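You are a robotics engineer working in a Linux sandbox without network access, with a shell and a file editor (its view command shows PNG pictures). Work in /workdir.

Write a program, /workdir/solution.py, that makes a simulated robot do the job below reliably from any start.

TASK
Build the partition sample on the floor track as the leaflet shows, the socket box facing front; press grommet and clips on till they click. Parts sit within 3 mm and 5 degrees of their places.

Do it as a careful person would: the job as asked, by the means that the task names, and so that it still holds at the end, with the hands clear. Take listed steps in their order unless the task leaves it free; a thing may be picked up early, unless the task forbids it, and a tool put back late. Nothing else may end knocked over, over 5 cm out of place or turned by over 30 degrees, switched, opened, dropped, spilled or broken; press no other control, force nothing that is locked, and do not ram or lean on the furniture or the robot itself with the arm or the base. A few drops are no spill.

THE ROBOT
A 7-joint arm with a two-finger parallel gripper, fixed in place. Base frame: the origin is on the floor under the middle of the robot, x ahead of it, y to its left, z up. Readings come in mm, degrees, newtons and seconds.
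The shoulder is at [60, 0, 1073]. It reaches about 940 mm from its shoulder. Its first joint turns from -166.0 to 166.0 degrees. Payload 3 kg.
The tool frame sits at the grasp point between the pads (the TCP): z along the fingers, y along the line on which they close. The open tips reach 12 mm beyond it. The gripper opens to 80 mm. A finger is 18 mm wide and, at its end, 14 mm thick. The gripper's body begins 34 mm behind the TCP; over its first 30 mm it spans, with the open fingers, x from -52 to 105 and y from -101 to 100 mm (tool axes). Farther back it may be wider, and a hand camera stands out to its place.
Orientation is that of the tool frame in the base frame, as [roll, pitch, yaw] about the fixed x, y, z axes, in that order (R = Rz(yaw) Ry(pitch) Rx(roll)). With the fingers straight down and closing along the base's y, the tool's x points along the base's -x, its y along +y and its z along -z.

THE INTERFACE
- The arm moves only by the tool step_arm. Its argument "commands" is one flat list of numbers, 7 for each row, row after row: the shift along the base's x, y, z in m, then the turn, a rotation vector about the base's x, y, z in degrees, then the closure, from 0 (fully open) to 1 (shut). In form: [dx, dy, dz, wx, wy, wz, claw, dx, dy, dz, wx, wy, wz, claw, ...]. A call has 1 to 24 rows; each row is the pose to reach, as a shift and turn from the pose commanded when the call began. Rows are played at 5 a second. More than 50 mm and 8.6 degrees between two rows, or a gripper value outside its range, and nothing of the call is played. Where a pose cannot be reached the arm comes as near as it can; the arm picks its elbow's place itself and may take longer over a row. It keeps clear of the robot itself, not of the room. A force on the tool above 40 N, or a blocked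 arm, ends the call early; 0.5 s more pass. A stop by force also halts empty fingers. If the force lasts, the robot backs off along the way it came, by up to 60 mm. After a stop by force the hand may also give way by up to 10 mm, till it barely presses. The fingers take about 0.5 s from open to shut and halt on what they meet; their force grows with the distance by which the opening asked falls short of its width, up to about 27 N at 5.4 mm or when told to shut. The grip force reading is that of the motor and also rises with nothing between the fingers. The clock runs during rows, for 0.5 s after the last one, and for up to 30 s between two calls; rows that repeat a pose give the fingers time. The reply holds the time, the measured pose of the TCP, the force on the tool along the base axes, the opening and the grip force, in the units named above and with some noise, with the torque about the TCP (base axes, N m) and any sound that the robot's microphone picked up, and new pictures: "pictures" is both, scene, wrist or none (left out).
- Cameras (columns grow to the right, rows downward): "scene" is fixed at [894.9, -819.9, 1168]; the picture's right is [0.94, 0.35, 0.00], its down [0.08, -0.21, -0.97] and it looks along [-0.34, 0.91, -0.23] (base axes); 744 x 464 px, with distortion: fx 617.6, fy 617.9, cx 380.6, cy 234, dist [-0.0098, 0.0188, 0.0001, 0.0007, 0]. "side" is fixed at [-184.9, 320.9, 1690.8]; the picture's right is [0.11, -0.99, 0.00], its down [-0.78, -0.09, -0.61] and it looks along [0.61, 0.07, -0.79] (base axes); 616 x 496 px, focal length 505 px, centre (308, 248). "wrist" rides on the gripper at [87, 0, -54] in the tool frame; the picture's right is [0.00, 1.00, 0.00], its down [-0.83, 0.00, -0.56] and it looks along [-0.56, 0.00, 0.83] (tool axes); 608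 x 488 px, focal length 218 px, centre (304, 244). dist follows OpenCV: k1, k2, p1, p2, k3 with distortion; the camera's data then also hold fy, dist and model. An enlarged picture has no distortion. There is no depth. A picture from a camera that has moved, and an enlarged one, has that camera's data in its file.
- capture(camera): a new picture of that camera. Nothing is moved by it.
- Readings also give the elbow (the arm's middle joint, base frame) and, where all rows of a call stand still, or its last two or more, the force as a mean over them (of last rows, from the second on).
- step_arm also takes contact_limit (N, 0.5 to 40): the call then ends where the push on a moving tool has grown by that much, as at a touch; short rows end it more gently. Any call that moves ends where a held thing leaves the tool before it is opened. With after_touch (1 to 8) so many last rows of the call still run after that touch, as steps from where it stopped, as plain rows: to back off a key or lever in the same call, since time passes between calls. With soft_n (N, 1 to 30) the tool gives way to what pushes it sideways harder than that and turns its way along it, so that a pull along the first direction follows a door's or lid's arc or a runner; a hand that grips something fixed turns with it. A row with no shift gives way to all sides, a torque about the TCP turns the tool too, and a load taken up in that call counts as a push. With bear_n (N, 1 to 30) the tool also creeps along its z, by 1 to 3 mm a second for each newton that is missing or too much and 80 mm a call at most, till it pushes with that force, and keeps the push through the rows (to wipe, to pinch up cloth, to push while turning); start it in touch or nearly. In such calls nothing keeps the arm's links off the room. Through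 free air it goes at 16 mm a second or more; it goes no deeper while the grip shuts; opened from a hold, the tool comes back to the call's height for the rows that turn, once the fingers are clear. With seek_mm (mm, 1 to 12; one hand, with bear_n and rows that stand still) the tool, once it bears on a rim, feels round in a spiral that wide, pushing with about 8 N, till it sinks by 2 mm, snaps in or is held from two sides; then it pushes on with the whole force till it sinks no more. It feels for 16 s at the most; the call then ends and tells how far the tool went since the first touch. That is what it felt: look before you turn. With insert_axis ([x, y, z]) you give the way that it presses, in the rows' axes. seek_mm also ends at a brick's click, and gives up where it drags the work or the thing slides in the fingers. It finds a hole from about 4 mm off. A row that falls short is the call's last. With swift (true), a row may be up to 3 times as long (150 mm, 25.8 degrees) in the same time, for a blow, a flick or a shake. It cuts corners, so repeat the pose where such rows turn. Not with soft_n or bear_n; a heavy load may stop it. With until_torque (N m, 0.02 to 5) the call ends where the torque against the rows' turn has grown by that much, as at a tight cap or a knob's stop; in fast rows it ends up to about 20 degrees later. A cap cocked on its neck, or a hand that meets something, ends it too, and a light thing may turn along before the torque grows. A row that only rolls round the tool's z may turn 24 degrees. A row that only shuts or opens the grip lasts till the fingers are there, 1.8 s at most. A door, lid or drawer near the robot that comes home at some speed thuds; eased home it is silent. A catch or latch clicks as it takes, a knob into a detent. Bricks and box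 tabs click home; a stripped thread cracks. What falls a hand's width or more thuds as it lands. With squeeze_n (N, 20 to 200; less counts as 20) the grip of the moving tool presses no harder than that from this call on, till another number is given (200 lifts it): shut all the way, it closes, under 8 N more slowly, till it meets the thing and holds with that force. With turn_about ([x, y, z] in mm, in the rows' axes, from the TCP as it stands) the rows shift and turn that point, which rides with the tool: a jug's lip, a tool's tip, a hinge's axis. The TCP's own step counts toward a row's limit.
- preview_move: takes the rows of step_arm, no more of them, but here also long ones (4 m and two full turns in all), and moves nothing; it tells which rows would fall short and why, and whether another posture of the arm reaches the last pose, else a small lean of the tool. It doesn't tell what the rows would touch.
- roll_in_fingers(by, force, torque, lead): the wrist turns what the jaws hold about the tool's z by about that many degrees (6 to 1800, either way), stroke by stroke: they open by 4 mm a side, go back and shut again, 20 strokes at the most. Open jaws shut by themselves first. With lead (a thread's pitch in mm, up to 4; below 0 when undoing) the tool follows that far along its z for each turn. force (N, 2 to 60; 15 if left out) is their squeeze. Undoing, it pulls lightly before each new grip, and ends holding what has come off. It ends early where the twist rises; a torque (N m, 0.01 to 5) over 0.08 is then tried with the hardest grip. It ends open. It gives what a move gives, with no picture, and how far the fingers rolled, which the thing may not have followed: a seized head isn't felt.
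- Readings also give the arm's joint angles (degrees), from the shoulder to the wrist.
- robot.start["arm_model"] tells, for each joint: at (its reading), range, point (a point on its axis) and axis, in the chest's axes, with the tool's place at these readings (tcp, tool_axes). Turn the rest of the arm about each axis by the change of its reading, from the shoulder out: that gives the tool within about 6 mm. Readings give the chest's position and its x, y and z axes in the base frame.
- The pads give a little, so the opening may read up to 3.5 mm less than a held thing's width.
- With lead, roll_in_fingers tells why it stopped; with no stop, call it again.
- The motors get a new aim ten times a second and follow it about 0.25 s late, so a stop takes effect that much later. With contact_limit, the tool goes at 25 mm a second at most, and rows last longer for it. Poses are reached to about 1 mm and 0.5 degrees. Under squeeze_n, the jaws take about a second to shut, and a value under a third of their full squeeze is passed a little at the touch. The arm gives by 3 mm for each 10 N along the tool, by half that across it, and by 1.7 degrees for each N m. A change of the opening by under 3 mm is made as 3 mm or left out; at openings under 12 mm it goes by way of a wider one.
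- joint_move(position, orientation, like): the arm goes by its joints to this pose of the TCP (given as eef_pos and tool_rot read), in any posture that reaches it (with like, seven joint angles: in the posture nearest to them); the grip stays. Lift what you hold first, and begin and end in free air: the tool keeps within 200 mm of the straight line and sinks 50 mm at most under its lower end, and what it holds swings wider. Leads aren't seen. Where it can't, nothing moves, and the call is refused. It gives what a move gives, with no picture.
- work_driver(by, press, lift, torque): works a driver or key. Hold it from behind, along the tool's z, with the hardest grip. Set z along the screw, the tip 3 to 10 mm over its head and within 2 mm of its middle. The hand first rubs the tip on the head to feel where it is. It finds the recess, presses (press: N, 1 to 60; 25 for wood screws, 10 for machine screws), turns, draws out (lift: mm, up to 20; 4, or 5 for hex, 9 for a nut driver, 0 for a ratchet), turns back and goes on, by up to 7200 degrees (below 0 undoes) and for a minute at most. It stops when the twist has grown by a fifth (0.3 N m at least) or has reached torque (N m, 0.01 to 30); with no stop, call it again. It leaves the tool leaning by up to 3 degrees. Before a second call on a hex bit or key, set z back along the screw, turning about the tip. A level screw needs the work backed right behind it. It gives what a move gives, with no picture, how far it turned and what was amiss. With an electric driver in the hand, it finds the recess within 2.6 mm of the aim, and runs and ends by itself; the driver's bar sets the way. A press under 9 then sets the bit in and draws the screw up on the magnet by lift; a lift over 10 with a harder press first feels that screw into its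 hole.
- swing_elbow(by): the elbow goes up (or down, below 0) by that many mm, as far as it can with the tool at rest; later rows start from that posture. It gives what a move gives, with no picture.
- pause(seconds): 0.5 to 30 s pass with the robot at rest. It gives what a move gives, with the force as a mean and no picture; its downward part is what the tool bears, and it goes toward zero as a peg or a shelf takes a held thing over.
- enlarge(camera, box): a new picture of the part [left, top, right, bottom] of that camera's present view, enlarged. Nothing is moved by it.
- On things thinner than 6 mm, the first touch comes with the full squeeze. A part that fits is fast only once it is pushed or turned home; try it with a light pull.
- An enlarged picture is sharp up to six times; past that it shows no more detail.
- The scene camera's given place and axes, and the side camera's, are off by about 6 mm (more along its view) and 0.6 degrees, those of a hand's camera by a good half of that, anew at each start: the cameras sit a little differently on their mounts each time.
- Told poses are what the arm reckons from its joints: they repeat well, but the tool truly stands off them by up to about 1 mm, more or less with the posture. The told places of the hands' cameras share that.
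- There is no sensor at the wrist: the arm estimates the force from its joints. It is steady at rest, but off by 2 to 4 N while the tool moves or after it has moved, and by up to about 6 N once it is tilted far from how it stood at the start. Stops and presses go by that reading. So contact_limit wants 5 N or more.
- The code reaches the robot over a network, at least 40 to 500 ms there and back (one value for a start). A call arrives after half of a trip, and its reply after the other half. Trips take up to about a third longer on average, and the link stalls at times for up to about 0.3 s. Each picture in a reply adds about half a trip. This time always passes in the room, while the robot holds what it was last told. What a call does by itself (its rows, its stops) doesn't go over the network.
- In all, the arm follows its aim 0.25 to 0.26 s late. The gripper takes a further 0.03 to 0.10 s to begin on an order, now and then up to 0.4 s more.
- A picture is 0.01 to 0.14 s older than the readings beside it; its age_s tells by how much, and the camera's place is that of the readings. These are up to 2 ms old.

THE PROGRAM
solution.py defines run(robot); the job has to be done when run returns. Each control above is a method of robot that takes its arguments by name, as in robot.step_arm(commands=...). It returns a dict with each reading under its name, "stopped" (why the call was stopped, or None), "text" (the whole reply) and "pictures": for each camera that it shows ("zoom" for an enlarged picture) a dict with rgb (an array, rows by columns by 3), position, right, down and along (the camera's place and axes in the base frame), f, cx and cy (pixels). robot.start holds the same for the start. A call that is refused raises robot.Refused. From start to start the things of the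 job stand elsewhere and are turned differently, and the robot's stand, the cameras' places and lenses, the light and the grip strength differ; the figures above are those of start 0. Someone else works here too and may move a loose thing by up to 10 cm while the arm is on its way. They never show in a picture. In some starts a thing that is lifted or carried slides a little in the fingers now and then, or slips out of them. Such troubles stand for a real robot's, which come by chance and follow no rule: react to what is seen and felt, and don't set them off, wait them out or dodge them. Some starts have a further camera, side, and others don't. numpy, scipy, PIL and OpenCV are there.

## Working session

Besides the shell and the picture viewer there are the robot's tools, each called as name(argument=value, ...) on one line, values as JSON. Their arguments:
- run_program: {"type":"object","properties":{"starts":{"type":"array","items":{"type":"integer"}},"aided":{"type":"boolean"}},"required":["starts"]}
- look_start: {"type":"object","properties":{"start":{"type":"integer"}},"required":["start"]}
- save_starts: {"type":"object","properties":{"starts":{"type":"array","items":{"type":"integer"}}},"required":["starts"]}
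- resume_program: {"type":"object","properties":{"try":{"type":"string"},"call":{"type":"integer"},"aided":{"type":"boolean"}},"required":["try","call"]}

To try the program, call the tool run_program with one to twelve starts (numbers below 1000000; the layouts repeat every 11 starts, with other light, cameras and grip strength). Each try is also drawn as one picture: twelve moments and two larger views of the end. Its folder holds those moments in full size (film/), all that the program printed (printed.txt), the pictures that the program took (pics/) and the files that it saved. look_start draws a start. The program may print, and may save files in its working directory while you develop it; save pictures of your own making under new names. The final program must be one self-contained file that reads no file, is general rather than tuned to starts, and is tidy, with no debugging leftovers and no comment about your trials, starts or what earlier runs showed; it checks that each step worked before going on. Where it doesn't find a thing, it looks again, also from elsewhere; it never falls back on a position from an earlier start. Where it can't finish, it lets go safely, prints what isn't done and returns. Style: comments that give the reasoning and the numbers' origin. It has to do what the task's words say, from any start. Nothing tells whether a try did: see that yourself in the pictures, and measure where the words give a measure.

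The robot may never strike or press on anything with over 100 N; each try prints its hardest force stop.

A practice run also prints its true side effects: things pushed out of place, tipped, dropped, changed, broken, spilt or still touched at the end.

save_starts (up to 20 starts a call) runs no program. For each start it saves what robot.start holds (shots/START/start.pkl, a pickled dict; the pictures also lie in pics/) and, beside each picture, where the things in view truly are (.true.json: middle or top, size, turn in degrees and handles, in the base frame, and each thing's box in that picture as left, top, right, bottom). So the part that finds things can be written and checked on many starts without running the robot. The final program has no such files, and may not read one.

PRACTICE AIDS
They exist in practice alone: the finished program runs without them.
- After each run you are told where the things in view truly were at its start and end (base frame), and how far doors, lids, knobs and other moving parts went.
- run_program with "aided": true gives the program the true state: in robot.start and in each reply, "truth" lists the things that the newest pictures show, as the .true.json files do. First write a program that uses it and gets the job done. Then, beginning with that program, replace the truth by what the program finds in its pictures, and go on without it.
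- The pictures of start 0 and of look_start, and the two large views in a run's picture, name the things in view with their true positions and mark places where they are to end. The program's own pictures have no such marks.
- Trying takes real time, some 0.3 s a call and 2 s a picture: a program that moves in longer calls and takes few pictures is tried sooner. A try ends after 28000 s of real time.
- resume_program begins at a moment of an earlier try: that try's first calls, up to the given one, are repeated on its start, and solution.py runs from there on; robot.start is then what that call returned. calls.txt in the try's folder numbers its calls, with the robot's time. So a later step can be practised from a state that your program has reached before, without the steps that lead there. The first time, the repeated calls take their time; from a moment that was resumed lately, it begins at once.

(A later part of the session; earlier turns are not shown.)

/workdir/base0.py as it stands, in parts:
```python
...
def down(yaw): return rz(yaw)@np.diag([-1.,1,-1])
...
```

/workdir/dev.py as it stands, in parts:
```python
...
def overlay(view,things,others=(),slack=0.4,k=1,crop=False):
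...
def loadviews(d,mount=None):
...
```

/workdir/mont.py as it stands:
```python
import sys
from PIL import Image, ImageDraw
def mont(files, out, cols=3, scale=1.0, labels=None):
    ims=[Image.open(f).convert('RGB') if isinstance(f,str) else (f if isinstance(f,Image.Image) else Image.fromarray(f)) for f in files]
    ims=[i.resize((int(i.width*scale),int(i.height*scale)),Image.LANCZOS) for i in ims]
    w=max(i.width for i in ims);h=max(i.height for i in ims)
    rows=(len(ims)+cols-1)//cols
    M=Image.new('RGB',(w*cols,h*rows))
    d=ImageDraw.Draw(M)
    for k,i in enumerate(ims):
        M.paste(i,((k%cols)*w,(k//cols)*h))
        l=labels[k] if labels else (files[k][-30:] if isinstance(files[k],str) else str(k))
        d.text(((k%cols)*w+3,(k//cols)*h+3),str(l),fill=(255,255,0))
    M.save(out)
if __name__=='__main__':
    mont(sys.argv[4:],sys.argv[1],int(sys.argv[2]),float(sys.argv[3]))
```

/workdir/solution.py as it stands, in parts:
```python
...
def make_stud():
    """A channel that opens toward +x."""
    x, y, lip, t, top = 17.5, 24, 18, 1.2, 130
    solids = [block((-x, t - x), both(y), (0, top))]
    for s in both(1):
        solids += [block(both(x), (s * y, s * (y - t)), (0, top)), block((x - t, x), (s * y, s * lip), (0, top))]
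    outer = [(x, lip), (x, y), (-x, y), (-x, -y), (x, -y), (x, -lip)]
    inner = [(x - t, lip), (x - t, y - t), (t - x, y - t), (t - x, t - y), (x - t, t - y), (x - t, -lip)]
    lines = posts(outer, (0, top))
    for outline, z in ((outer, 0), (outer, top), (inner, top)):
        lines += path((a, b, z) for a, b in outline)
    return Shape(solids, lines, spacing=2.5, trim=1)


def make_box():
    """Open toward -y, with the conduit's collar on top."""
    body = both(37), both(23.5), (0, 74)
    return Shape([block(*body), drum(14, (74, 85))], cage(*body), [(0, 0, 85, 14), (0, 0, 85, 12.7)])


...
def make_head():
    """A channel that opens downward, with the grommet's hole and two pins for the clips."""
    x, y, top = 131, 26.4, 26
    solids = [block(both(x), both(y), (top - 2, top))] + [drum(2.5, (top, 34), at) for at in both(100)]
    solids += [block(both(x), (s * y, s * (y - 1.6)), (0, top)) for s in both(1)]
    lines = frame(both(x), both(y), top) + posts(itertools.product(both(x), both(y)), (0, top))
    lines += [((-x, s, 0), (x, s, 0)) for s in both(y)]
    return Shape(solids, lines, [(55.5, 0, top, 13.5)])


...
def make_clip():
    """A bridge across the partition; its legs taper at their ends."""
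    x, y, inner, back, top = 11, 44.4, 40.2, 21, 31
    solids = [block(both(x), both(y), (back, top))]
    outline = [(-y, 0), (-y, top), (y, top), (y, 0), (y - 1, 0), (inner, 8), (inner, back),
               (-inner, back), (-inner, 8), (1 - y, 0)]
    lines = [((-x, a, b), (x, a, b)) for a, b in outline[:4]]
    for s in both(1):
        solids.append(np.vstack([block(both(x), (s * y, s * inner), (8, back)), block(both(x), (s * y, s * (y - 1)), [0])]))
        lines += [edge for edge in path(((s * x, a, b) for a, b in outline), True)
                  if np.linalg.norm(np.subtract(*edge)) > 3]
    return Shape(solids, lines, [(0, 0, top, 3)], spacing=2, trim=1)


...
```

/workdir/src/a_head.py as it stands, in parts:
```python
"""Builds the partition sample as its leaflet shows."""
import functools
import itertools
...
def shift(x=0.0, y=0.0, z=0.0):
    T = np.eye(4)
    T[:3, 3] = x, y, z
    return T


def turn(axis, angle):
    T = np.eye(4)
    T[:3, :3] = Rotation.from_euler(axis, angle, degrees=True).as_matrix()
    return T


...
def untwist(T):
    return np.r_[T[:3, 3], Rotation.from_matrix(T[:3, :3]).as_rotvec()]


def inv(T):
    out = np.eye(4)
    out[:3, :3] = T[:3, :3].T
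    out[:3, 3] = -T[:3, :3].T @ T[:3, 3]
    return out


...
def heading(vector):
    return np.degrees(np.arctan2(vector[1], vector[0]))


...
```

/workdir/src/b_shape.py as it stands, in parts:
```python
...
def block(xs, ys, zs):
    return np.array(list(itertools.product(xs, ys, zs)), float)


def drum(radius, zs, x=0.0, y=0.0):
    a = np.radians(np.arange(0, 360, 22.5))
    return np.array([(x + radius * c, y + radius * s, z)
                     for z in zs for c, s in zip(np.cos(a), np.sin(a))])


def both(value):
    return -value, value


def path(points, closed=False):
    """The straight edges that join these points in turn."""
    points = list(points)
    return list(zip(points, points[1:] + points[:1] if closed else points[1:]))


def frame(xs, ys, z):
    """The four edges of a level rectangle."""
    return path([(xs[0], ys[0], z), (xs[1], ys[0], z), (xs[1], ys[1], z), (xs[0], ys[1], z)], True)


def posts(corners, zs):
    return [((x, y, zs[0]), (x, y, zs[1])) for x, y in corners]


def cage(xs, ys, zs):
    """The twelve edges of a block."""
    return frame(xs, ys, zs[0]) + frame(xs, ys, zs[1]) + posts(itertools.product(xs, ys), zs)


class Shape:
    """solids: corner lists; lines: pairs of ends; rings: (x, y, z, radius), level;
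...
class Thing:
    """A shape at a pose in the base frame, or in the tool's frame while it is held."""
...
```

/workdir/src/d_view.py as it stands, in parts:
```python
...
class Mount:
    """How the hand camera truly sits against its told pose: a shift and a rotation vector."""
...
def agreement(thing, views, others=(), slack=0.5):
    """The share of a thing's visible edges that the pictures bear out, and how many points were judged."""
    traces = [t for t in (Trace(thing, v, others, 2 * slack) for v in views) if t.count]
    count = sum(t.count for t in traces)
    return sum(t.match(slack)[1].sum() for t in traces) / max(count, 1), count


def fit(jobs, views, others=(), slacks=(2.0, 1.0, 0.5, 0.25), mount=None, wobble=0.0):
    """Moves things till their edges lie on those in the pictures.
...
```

View /workdir/v/a.png

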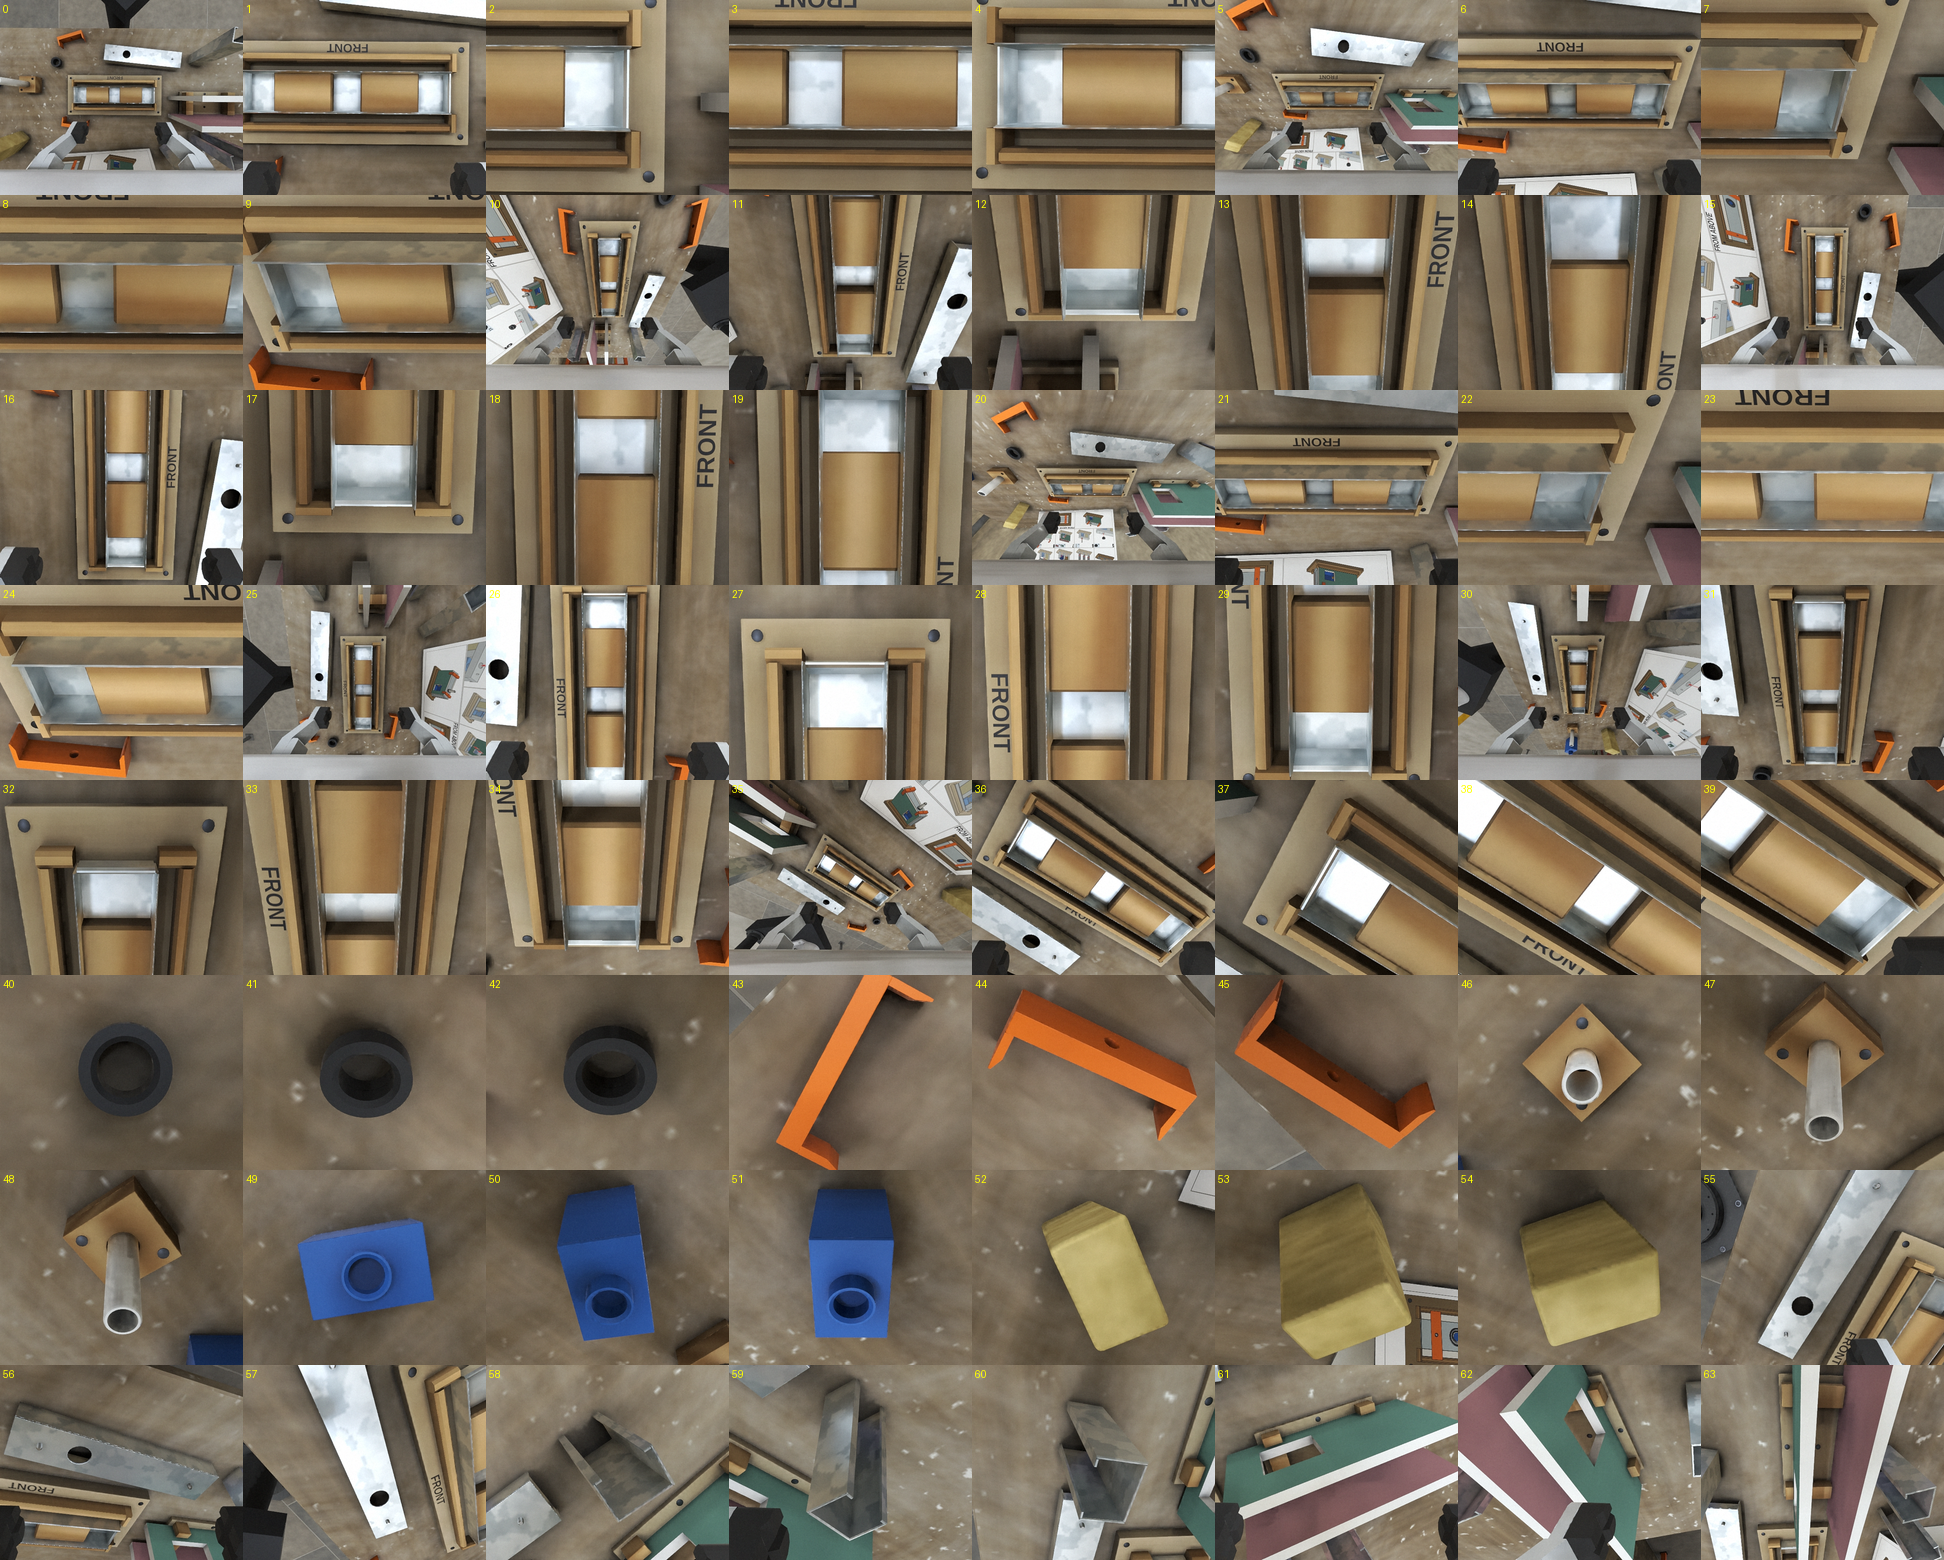

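```bash
cd /workdir; cat > src/c_parts.py <<'EOF'
# ---------------------------------------------------------------------------
# The kit. Sizes were measured on enlarged pictures of the parts. Each shape has
# its origin in the middle of its foot and stands as it does in the finished
# sample: x along the track to the right, y to the back, z up.
# ---------------------------------------------------------------------------

PLATE = 18.0             # thickness of the floor track's plate; the sample's origin is on top of it


def make_base():
    solids = [block(both(165), both(70), (-PLATE, 0)), block(both(131), both(25), (0, 2))]
    lines = frame(both(165), both(70), 0)
    for s in both(1):
        solids += [
            block(both(131), (s * 24.8, s * 26.4), (0, 28)),                       # the track's flange
            np.vstack([block(both(132), (s * 40.2, s * 50.2), (0, 16)),            # the board's rail
                       block(both(132), (s * 42.8, s * 47.8), [20])]),
            np.vstack([block((s * 18.1, s * 92.9), both(24.8), (2, 17)),           # the block of a bay
                       block((s * 20, s * 91), both(24.8), [20])]),
            block((s * 129.1, s * 132), both(24.8), (2, 21))]                      # the track's end
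        solids += [block((s * 132, s * 141), (t * 26.5, t * 50.2), (0, 22)) for t in both(1)]
        lines += [((-130, s * y, 20), (130, s * y, 20)) for y in (42.8, 47.8)]
        lines += [((s * x, -23, z), (s * x, 23, z)) for x, z in ((18.1, 17), (20, 20), (91, 20), (92.9, 17))]
    screws = [(x, y, 0.8, 3.9) for x in both(154) for y in both(59)]
    return Shape(solids, lines, screws, spacing=4)


def make_stud():
    """A channel that opens toward +x."""
    x, y, lip, t, top = 17.5, 24, 17, 1.3, 130
    solids = [block((-x, t - x), both(y), (0, top))]
    for s in both(1):
        solids += [block(both(x), (s * y, s * (y - t)), (0, top)), block((x - t, x), (s * y, s * lip), (0, top))]
    outer = [(x, lip), (x, y), (-x, y), (-x, -y), (x, -y), (x, -lip)]
    inner = [(x - t, lip), (x - t, y - t), (t - x, y - t), (t - x, t - y), (x - t, t - y), (x - t, -lip)]
    lines = posts(outer, (0, top))
    for outline, z in itertools.product((outer, inner), (0, top)):
        lines += path((a, b, z) for a, b in outline)
    return Shape(solids, lines, spacing=2.5, trim=1)


def make_box():
    """Open toward -y, with the conduit's collar on top."""
    body = both(37), both(23.5), (0, 74)
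    return Shape([block(*body), drum(14.1, (74, 85))], cage(*body), [(0, 0, 85, 14.1), (0, 0, 85, 12.8)])


def make_wool():
    """Its edges are rounded, so they show a little inside its size."""
    body = both(36), both(22.5), (0.5, 106.5)
    return Shape([block(*body)], cage(*body), trim=6)


def make_head():
    """A channel that opens downward, with the grommet's hole and two pins for the clips."""
    x, y, top = 131, 26.4, 26
    solids = [block(both(x), both(y), (top - 2, top))] + [drum(2.5, (top, 34), at) for at in both(100)]
    solids += [block(both(x), (s * y, s * (y - 1.6)), (0, top)) for s in both(1)]
    lines = frame(both(x), both(y), top) + posts(itertools.product(both(x), both(y)), (0, top))
    lines += [((-x, s, 0), (x, s, 0)) for s in both(y)]
    return Shape(solids, lines, [(55.5, 0, top, 13.1)])


def make_grommet():
    return Shape([drum(17.5, (7, 16)), drum(13, (0, 7))], (), [(0, 0, 16, 17.5), (0, 0, 16, 13), (0, 0, 7, 17.5)],
                 [(0, 0, 17.5, 7, 16)], spacing=2)


def make_conduit():
    rings = [(0, 0, z, r) for z in (0, 90) for r in (10, 7.9)]
    return Shape([drum(10, (0, 90))], (), rings, [(0, 0, 10, 0, 90)])


def make_board(window):
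    body = both(131), both(6.25), (0, 134)
    lines = cage(*body)
    for y in body[1] if window else ():
        lines += path([(21, y, 29), (90, y, 29), (90, y, 91), (21, y, 91)], True)
    return Shape([block(*body)], lines, spacing=4)


def make_clip():
    """A bridge across the partition; its legs taper at their ends."""
    x, y, inner, back, top = 11, 44.6, 40.4, 20.5, 31
    solids = [block(both(x), both(y), (back, top))]
    outline = [(-y, 0), (-y, top), (y, top), (y, 0), (y - 1, 0), (inner, 8), (inner, back),
               (-inner, back), (-inner, 8), (1 - y, 0)]
    lines = [((-x, a, b), (x, a, b)) for a, b in outline[:4]]
    for s in both(1):
        solids.append(np.vstack([block(both(x), (s * y, s * inner), (8, back)),
                                 block(both(x), (s * y, s * (y - 1)), [0])]))
        lines += [edge for edge in path(((s * x, a, b) for a, b in outline), True)
                  if np.linalg.norm(np.subtract(*edge)) > 3]
    return Shape(solids, lines, [(0, 0, top, 3.1)], spacing=2, trim=1)


# Two parallel faces that the pads can take: they close along the y of axes; xs and zs bound the
# faces. A round one may be turned about the part's z. cost says how much worse it is than the best.
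Pinch = collections.namedtuple('Pinch', 'axes width xs zs cost round', defaults=(0.0, False))
ALONG_X, ALONG_Y, ALONG_Z = turn('z', 90), np.eye(4), turn('x', 90)


class Kind:
    """A sort of part. twins: the turns about its middle that leave it the same. rests: the turns
    with which it lies still on the bench. heft: how much a grip off its middle matters."""

    def __init__(self, name, shape, pinches, twins=(), rests=(), heft=1.0):
        self.name, self.shape, self.pinches, self.heft = name, shape, pinches, heft
        middle = shift(*shape.middle)
        self.twins = [np.eye(4)] + [middle @ twin @ inv(middle) for twin in twins]
        self.rests = [np.eye(4)] + list(rests)


HALF_X, HALF_Y, HALF_Z = (turn(axis, 180) for axis in 'xyz')
SPINS = [turn('z', angle) for angle in range(30, 360, 30)]
BASE = make_base()
STUD = Kind('stud', make_stud(),
            [Pinch(ALONG_Y, 48, both(17.5), (0, 130))]
            + [Pinch(ALONG_X, 35, lip, (0, 130), 1.0) for lip in ((17, 24), (-24, -17))],
            [HALF_X], [turn('y', 90), turn('y', -90), turn('x', 90)])
WOOL = Kind('wool', make_wool(),
            [Pinch(ALONG_Y, 46, both(34), (2, 105)), Pinch(ALONG_X, 73, both(21), (2, 105), 2.0)],
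            [HALF_X, HALF_Y, HALF_Z], [turn('x', 90), turn('y', 90)], 0.5)
BOX = Kind('box', make_box(),
           [Pinch(ALONG_Y, 47, both(37), (66, 74)), Pinch(ALONG_X, 74, both(23.5), (0, 74), 2.0),
            Pinch(ALONG_Y, 28.2, both(4), (74, 85), 1.0, True)],
           [], [turn('x', 90), turn('x', -90), turn('y', 90), turn('y', -90)])
HEAD = Kind('head track', make_head(),
            [Pinch(ALONG_Y, 52.8, both(131), (0, 26)), Pinch(shift(z=13) @ ALONG_Z, 26, both(90), (18, 26.4), 2.0),
             Pinch(shift(z=13) @ ALONG_Z, 26, both(90), (-26.4, -18), 2.0)],
            [], [turn('x', 90), turn('x', -90), HALF_X], 2.0)
GROMMET = Kind('grommet', make_grommet(),
               [Pinch(ALONG_Y, 35, both(5), (7, 16), 0.0, True)], SPINS, [HALF_X, turn('x', 90)])
CONDUIT = Kind('conduit', make_conduit(), [Pinch(ALONG_Y, 20, both(5), (0, 90), 0.0, True)],
               SPINS + [HALF_X] + [HALF_X @ spin for spin in SPINS], [turn('x', 90)], 0.5)
GREEN = Kind('green board', make_board(True), [Pinch(ALONG_Y, 12.5, both(131), (92, 134))], heft=2.0)
PINK = Kind('pink board', make_board(False), [Pinch(ALONG_Y, 12.5, both(131), (92, 134))], heft=2.0)
CLIP = Kind('clip', make_clip(),
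            [Pinch(ALONG_X, 22, both(44.6), (20.5, 31)), Pinch(shift(z=25.75) @ ALONG_Z, 10.5, both(11), both(40))]
            + [Pinch(shift(y=y), 4.2, both(11), (8, 20.5), 1.0) for y in both(42.5)],
            [HALF_Z], [turn('y', 90), HALF_Y], 0.2)

# The leaflet's steps, in its order. entry: how far above its place a part first meets the sample.
# guides: the parts that it has to fit between or onto. loose: how far above its place the fingers
# must let go of it, because there is no room for them lower down. clicks: it is pressed home.
Place = collections.namedtuple('Place', 'name kind pose entry guides loose clicks', defaults=((), 0.0, False))
STUDS = 'left stud', 'middle stud', 'right stud'
PLACES = [
    Place('left stud', STUD, shift(-111, 0, 2), 26),
    Place('middle stud', STUD, shift(0, 0, 2), 26),
    Place('right stud', STUD, shift(111, 0, 2) @ HALF_Z, 26),
    Place('wool', WOOL, shift(-55.5, 0, 20), 112, STUDS[:2]),
    Place('socket box', BOX, shift(55.5, 0, 20), 112, STUDS[1:]),
    Place('head track', HEAD, shift(0, 0, 108), 24, STUDS),
    Place('grommet', GROMMET, shift(55.5, 0, 127), 7, ('head track',), clicks=True),
    Place('conduit', CONDUIT, shift(55.5, 0, 94), 49, ('grommet',)),
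    Place('green board', GREEN, shift(0, -33.3, 0), 134, loose=14),
    Place('pink board', PINK, shift(0, 33.3, 0), 134, loose=14),
    Place('left clip', CLIP, shift(-100, 0, 113.5), 20.5, ('head track',), clicks=True),
    Place('right clip', CLIP, shift(100, 0, 113.5), 20.5, ('head track',), clicks=True)]


class Part(Thing):
    def __init__(self, kind, pose):
        super().__init__(kind.shape, pose)
        self.kind = kind


EOF
sed -i 's/^import functools/import collections\nimport functools/' src/a_head.py
cat > t2.py <<'EOF'
from dev import *
m=Mount()
V=loadviews('008',m)
B,tr=pickle.load(open('runs/008_start1/truth.pkl','rb'))
base=Thing(BASE,B@shift(z=18))
t=time.time()
fit([(base,np.eye(4),(8,8,4,.3,.3,3))],V[1:5],slacks=(5,3,2,1,.5,.25),mount=m,wobble=.4)
print(time.time()-t,untwist(inv(B)@base.pose)*[1,1,1,57.3,57.3,57.3],m.six*[1,1,1,57.3,57.3,57.3],agreement(base,V[1:5]))
K={'steel':STUD,'wool':WOOL,'blue':BOX,'head':HEAD,'white':CONDUIT,'green':GREEN,'pink':PINK,'black':GROMMET,'orange':CLIP}
for t in tr:
    k=K[t['name'].split()[0]]
    P=shift(*t['centre'][:2],t['foot_top_z'][0])@turn('z',t['yaw'])
    if k is CLIP: P=P@shift(z=11)@turn('y',90)@shift(0,0,-15.5)
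    p=Part(k,P)
    a0=agreement(p,V[5:],slack=1)
    fit([(p,inv(P)@shift(*P[:3,3]),(3,3,3,0,0,3))],V[5:],slacks=(2,1,.5))
    print(k.name,p.pose[:3,3]-P[:3,3],a0,agreement(p,V[5:],slack=1))
EOF
python3 t2.py
```

```text
0.24199914932250977 [ 0.64  2.22 14.65  0.02  0.08 -0.41] [ 3.12 -2.    8.52  0.06 -0.09  0.54] (np.float64(0.5286736719053832), 2357)
stud [ 1.71  3.89 -3.32] (np.float64(0.27373344416033946), 1038) (np.float64(0.5246201593504306), 1033)
stud [-1.75 -0.82 -4.6 ] (np.float64(0.29859517412239106), 833) (np.float64(0.5548229160529341), 816)
stud [-2.67  2.75 -0.32] (np.float64(0.3130611647968983), 681) (np.float64(0.6335010108552966), 682)
wool [-1.64  1.68 -6.45] (np.float64(0.3145934795488067), 646) (np.float64(0.5767919879893427), 663)
box [ 2.27  3.11 -8.32] (np.float64(0.3473042796511014), 584) (np.float64(0.6558446705243147), 584)
head track [-0.98  1.23 -3.57] (np.float64(0.37825089804099377), 1684) (np.float64(0.5356682391426494), 1691)
conduit [ 0.17  2.18 -2.33] (np.float64(0.4404562350777844), 440) (np.float64(0.736620732291485), 438)
green board [-0.36  1.73  2.33] (np.float64(0.2549517798430818), 1231) (np.float64(0.45539879911500103), 1228)
pink board [ 1.76  3.9  -3.93] (np.float64(0.18772061253939706), 823) (np.float64(0.5288796001548712), 1019)
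grommet [ 1.43  1.14 -3.37] (np.float64(0.39707310378263716), 1053) (np.float64(0.48104523161026874), 1052)
clip [ 1.02  4.05 -5.46] (np.float64(0.2690934551925149), 672) (np.float64(0.6857414105524411), 672)
clip [ 0.19  2.65 -2.89] (np.float64(0.35195982555866634), 1103) (np.float64(0.5841055556465924), 1102)
```

```bash
cd /workdir; cat > t2.py <<'EOF'
from dev import *
B,tr=pickle.load(open('runs/008_start1/truth.pkl','rb'))
for sel in ([1,2,3,4],[0,1,2,3,4,7,8]):
  for z0 in (12,18,24):
    m=Mount()
    V=loadviews('008',m); W=[V[i] for i in sel]
    base=Thing(BASE,B@shift(z=z0))
    for _ in range(2): C=fit([(base,np.eye(4),(8,8,8,.3,.3,3))],W,slacks=(5,3,2,1,.5,.25),mount=m,wobble=.4)
    print(untwist(inv(B)@base.pose)*[1,1,1,57.3,57.3,57.3],m.six*[1,1,1,57.3,57.3,57.3],agreement(base,W)[0],np.sqrt(np.diag(C))[[0,1,2,6,7,8]])
for v in V: print(np.degrees(np.arcsin(v.tool[2,0])).round(),heading(v.tool[:3,0]).round())
mont([overlay(v,[base],k=1.5) for v in V[1:5]],'v/a.png',2,1)
EOF
python3 t2.py
```

```text
[ 0.54  1.95 14.88  0.01  0.1  -0.31] [ 3.2  -2.05  8.53  0.03 -0.04  0.46] 0.5401908708000693 [0.28 0.26 1.47 0.41 0.95 1.17]
[ 0.69  2.29 14.12  0.02  0.08 -0.41] [ 3.08 -2.33  8.93  0.06 -0.09  0.53] 0.5308458103562183 [0.27 0.26 1.47 0.41 0.95 1.17]
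[ 0.69  2.29 14.13  0.02  0.08 -0.41] [ 3.09 -2.32  8.92  0.06 -0.09  0.53] 0.5309034126554796 [0.27 0.26 1.47 0.41 0.95 1.17]
[ 0.31  0.68 17.15 -0.03  0.04  0.06] [ 3.42 -0.01  6.89  0.08  0.19  0.15] 0.8094075334206674 [0.17 0.18 0.91 0.29 0.55 0.77]
[ 0.31  0.68 17.15 -0.03  0.04  0.06] [ 3.42 -0.01  6.89  0.08  0.19  0.15] 0.8094172895937725 [0.17 0.18 0.91 0.29 0.55 0.77]
[ 0.31  0.68 17.15 -0.03  0.04  0.06] [ 3.42 -0.01  6.89  0.08  0.19  0.15] 0.8095805248000892 [0.17 0.18 0.91 0.29 0.55 0.77]
12.0 180.0
-12.0 -120.0
-12.0 -150.0
-12.0 -30.0
12.0 30.0
0.0 105.0
12.0 45.0
12.0 45.0
12.0 15.0
24.0 30.0
12.0 -15.0
```

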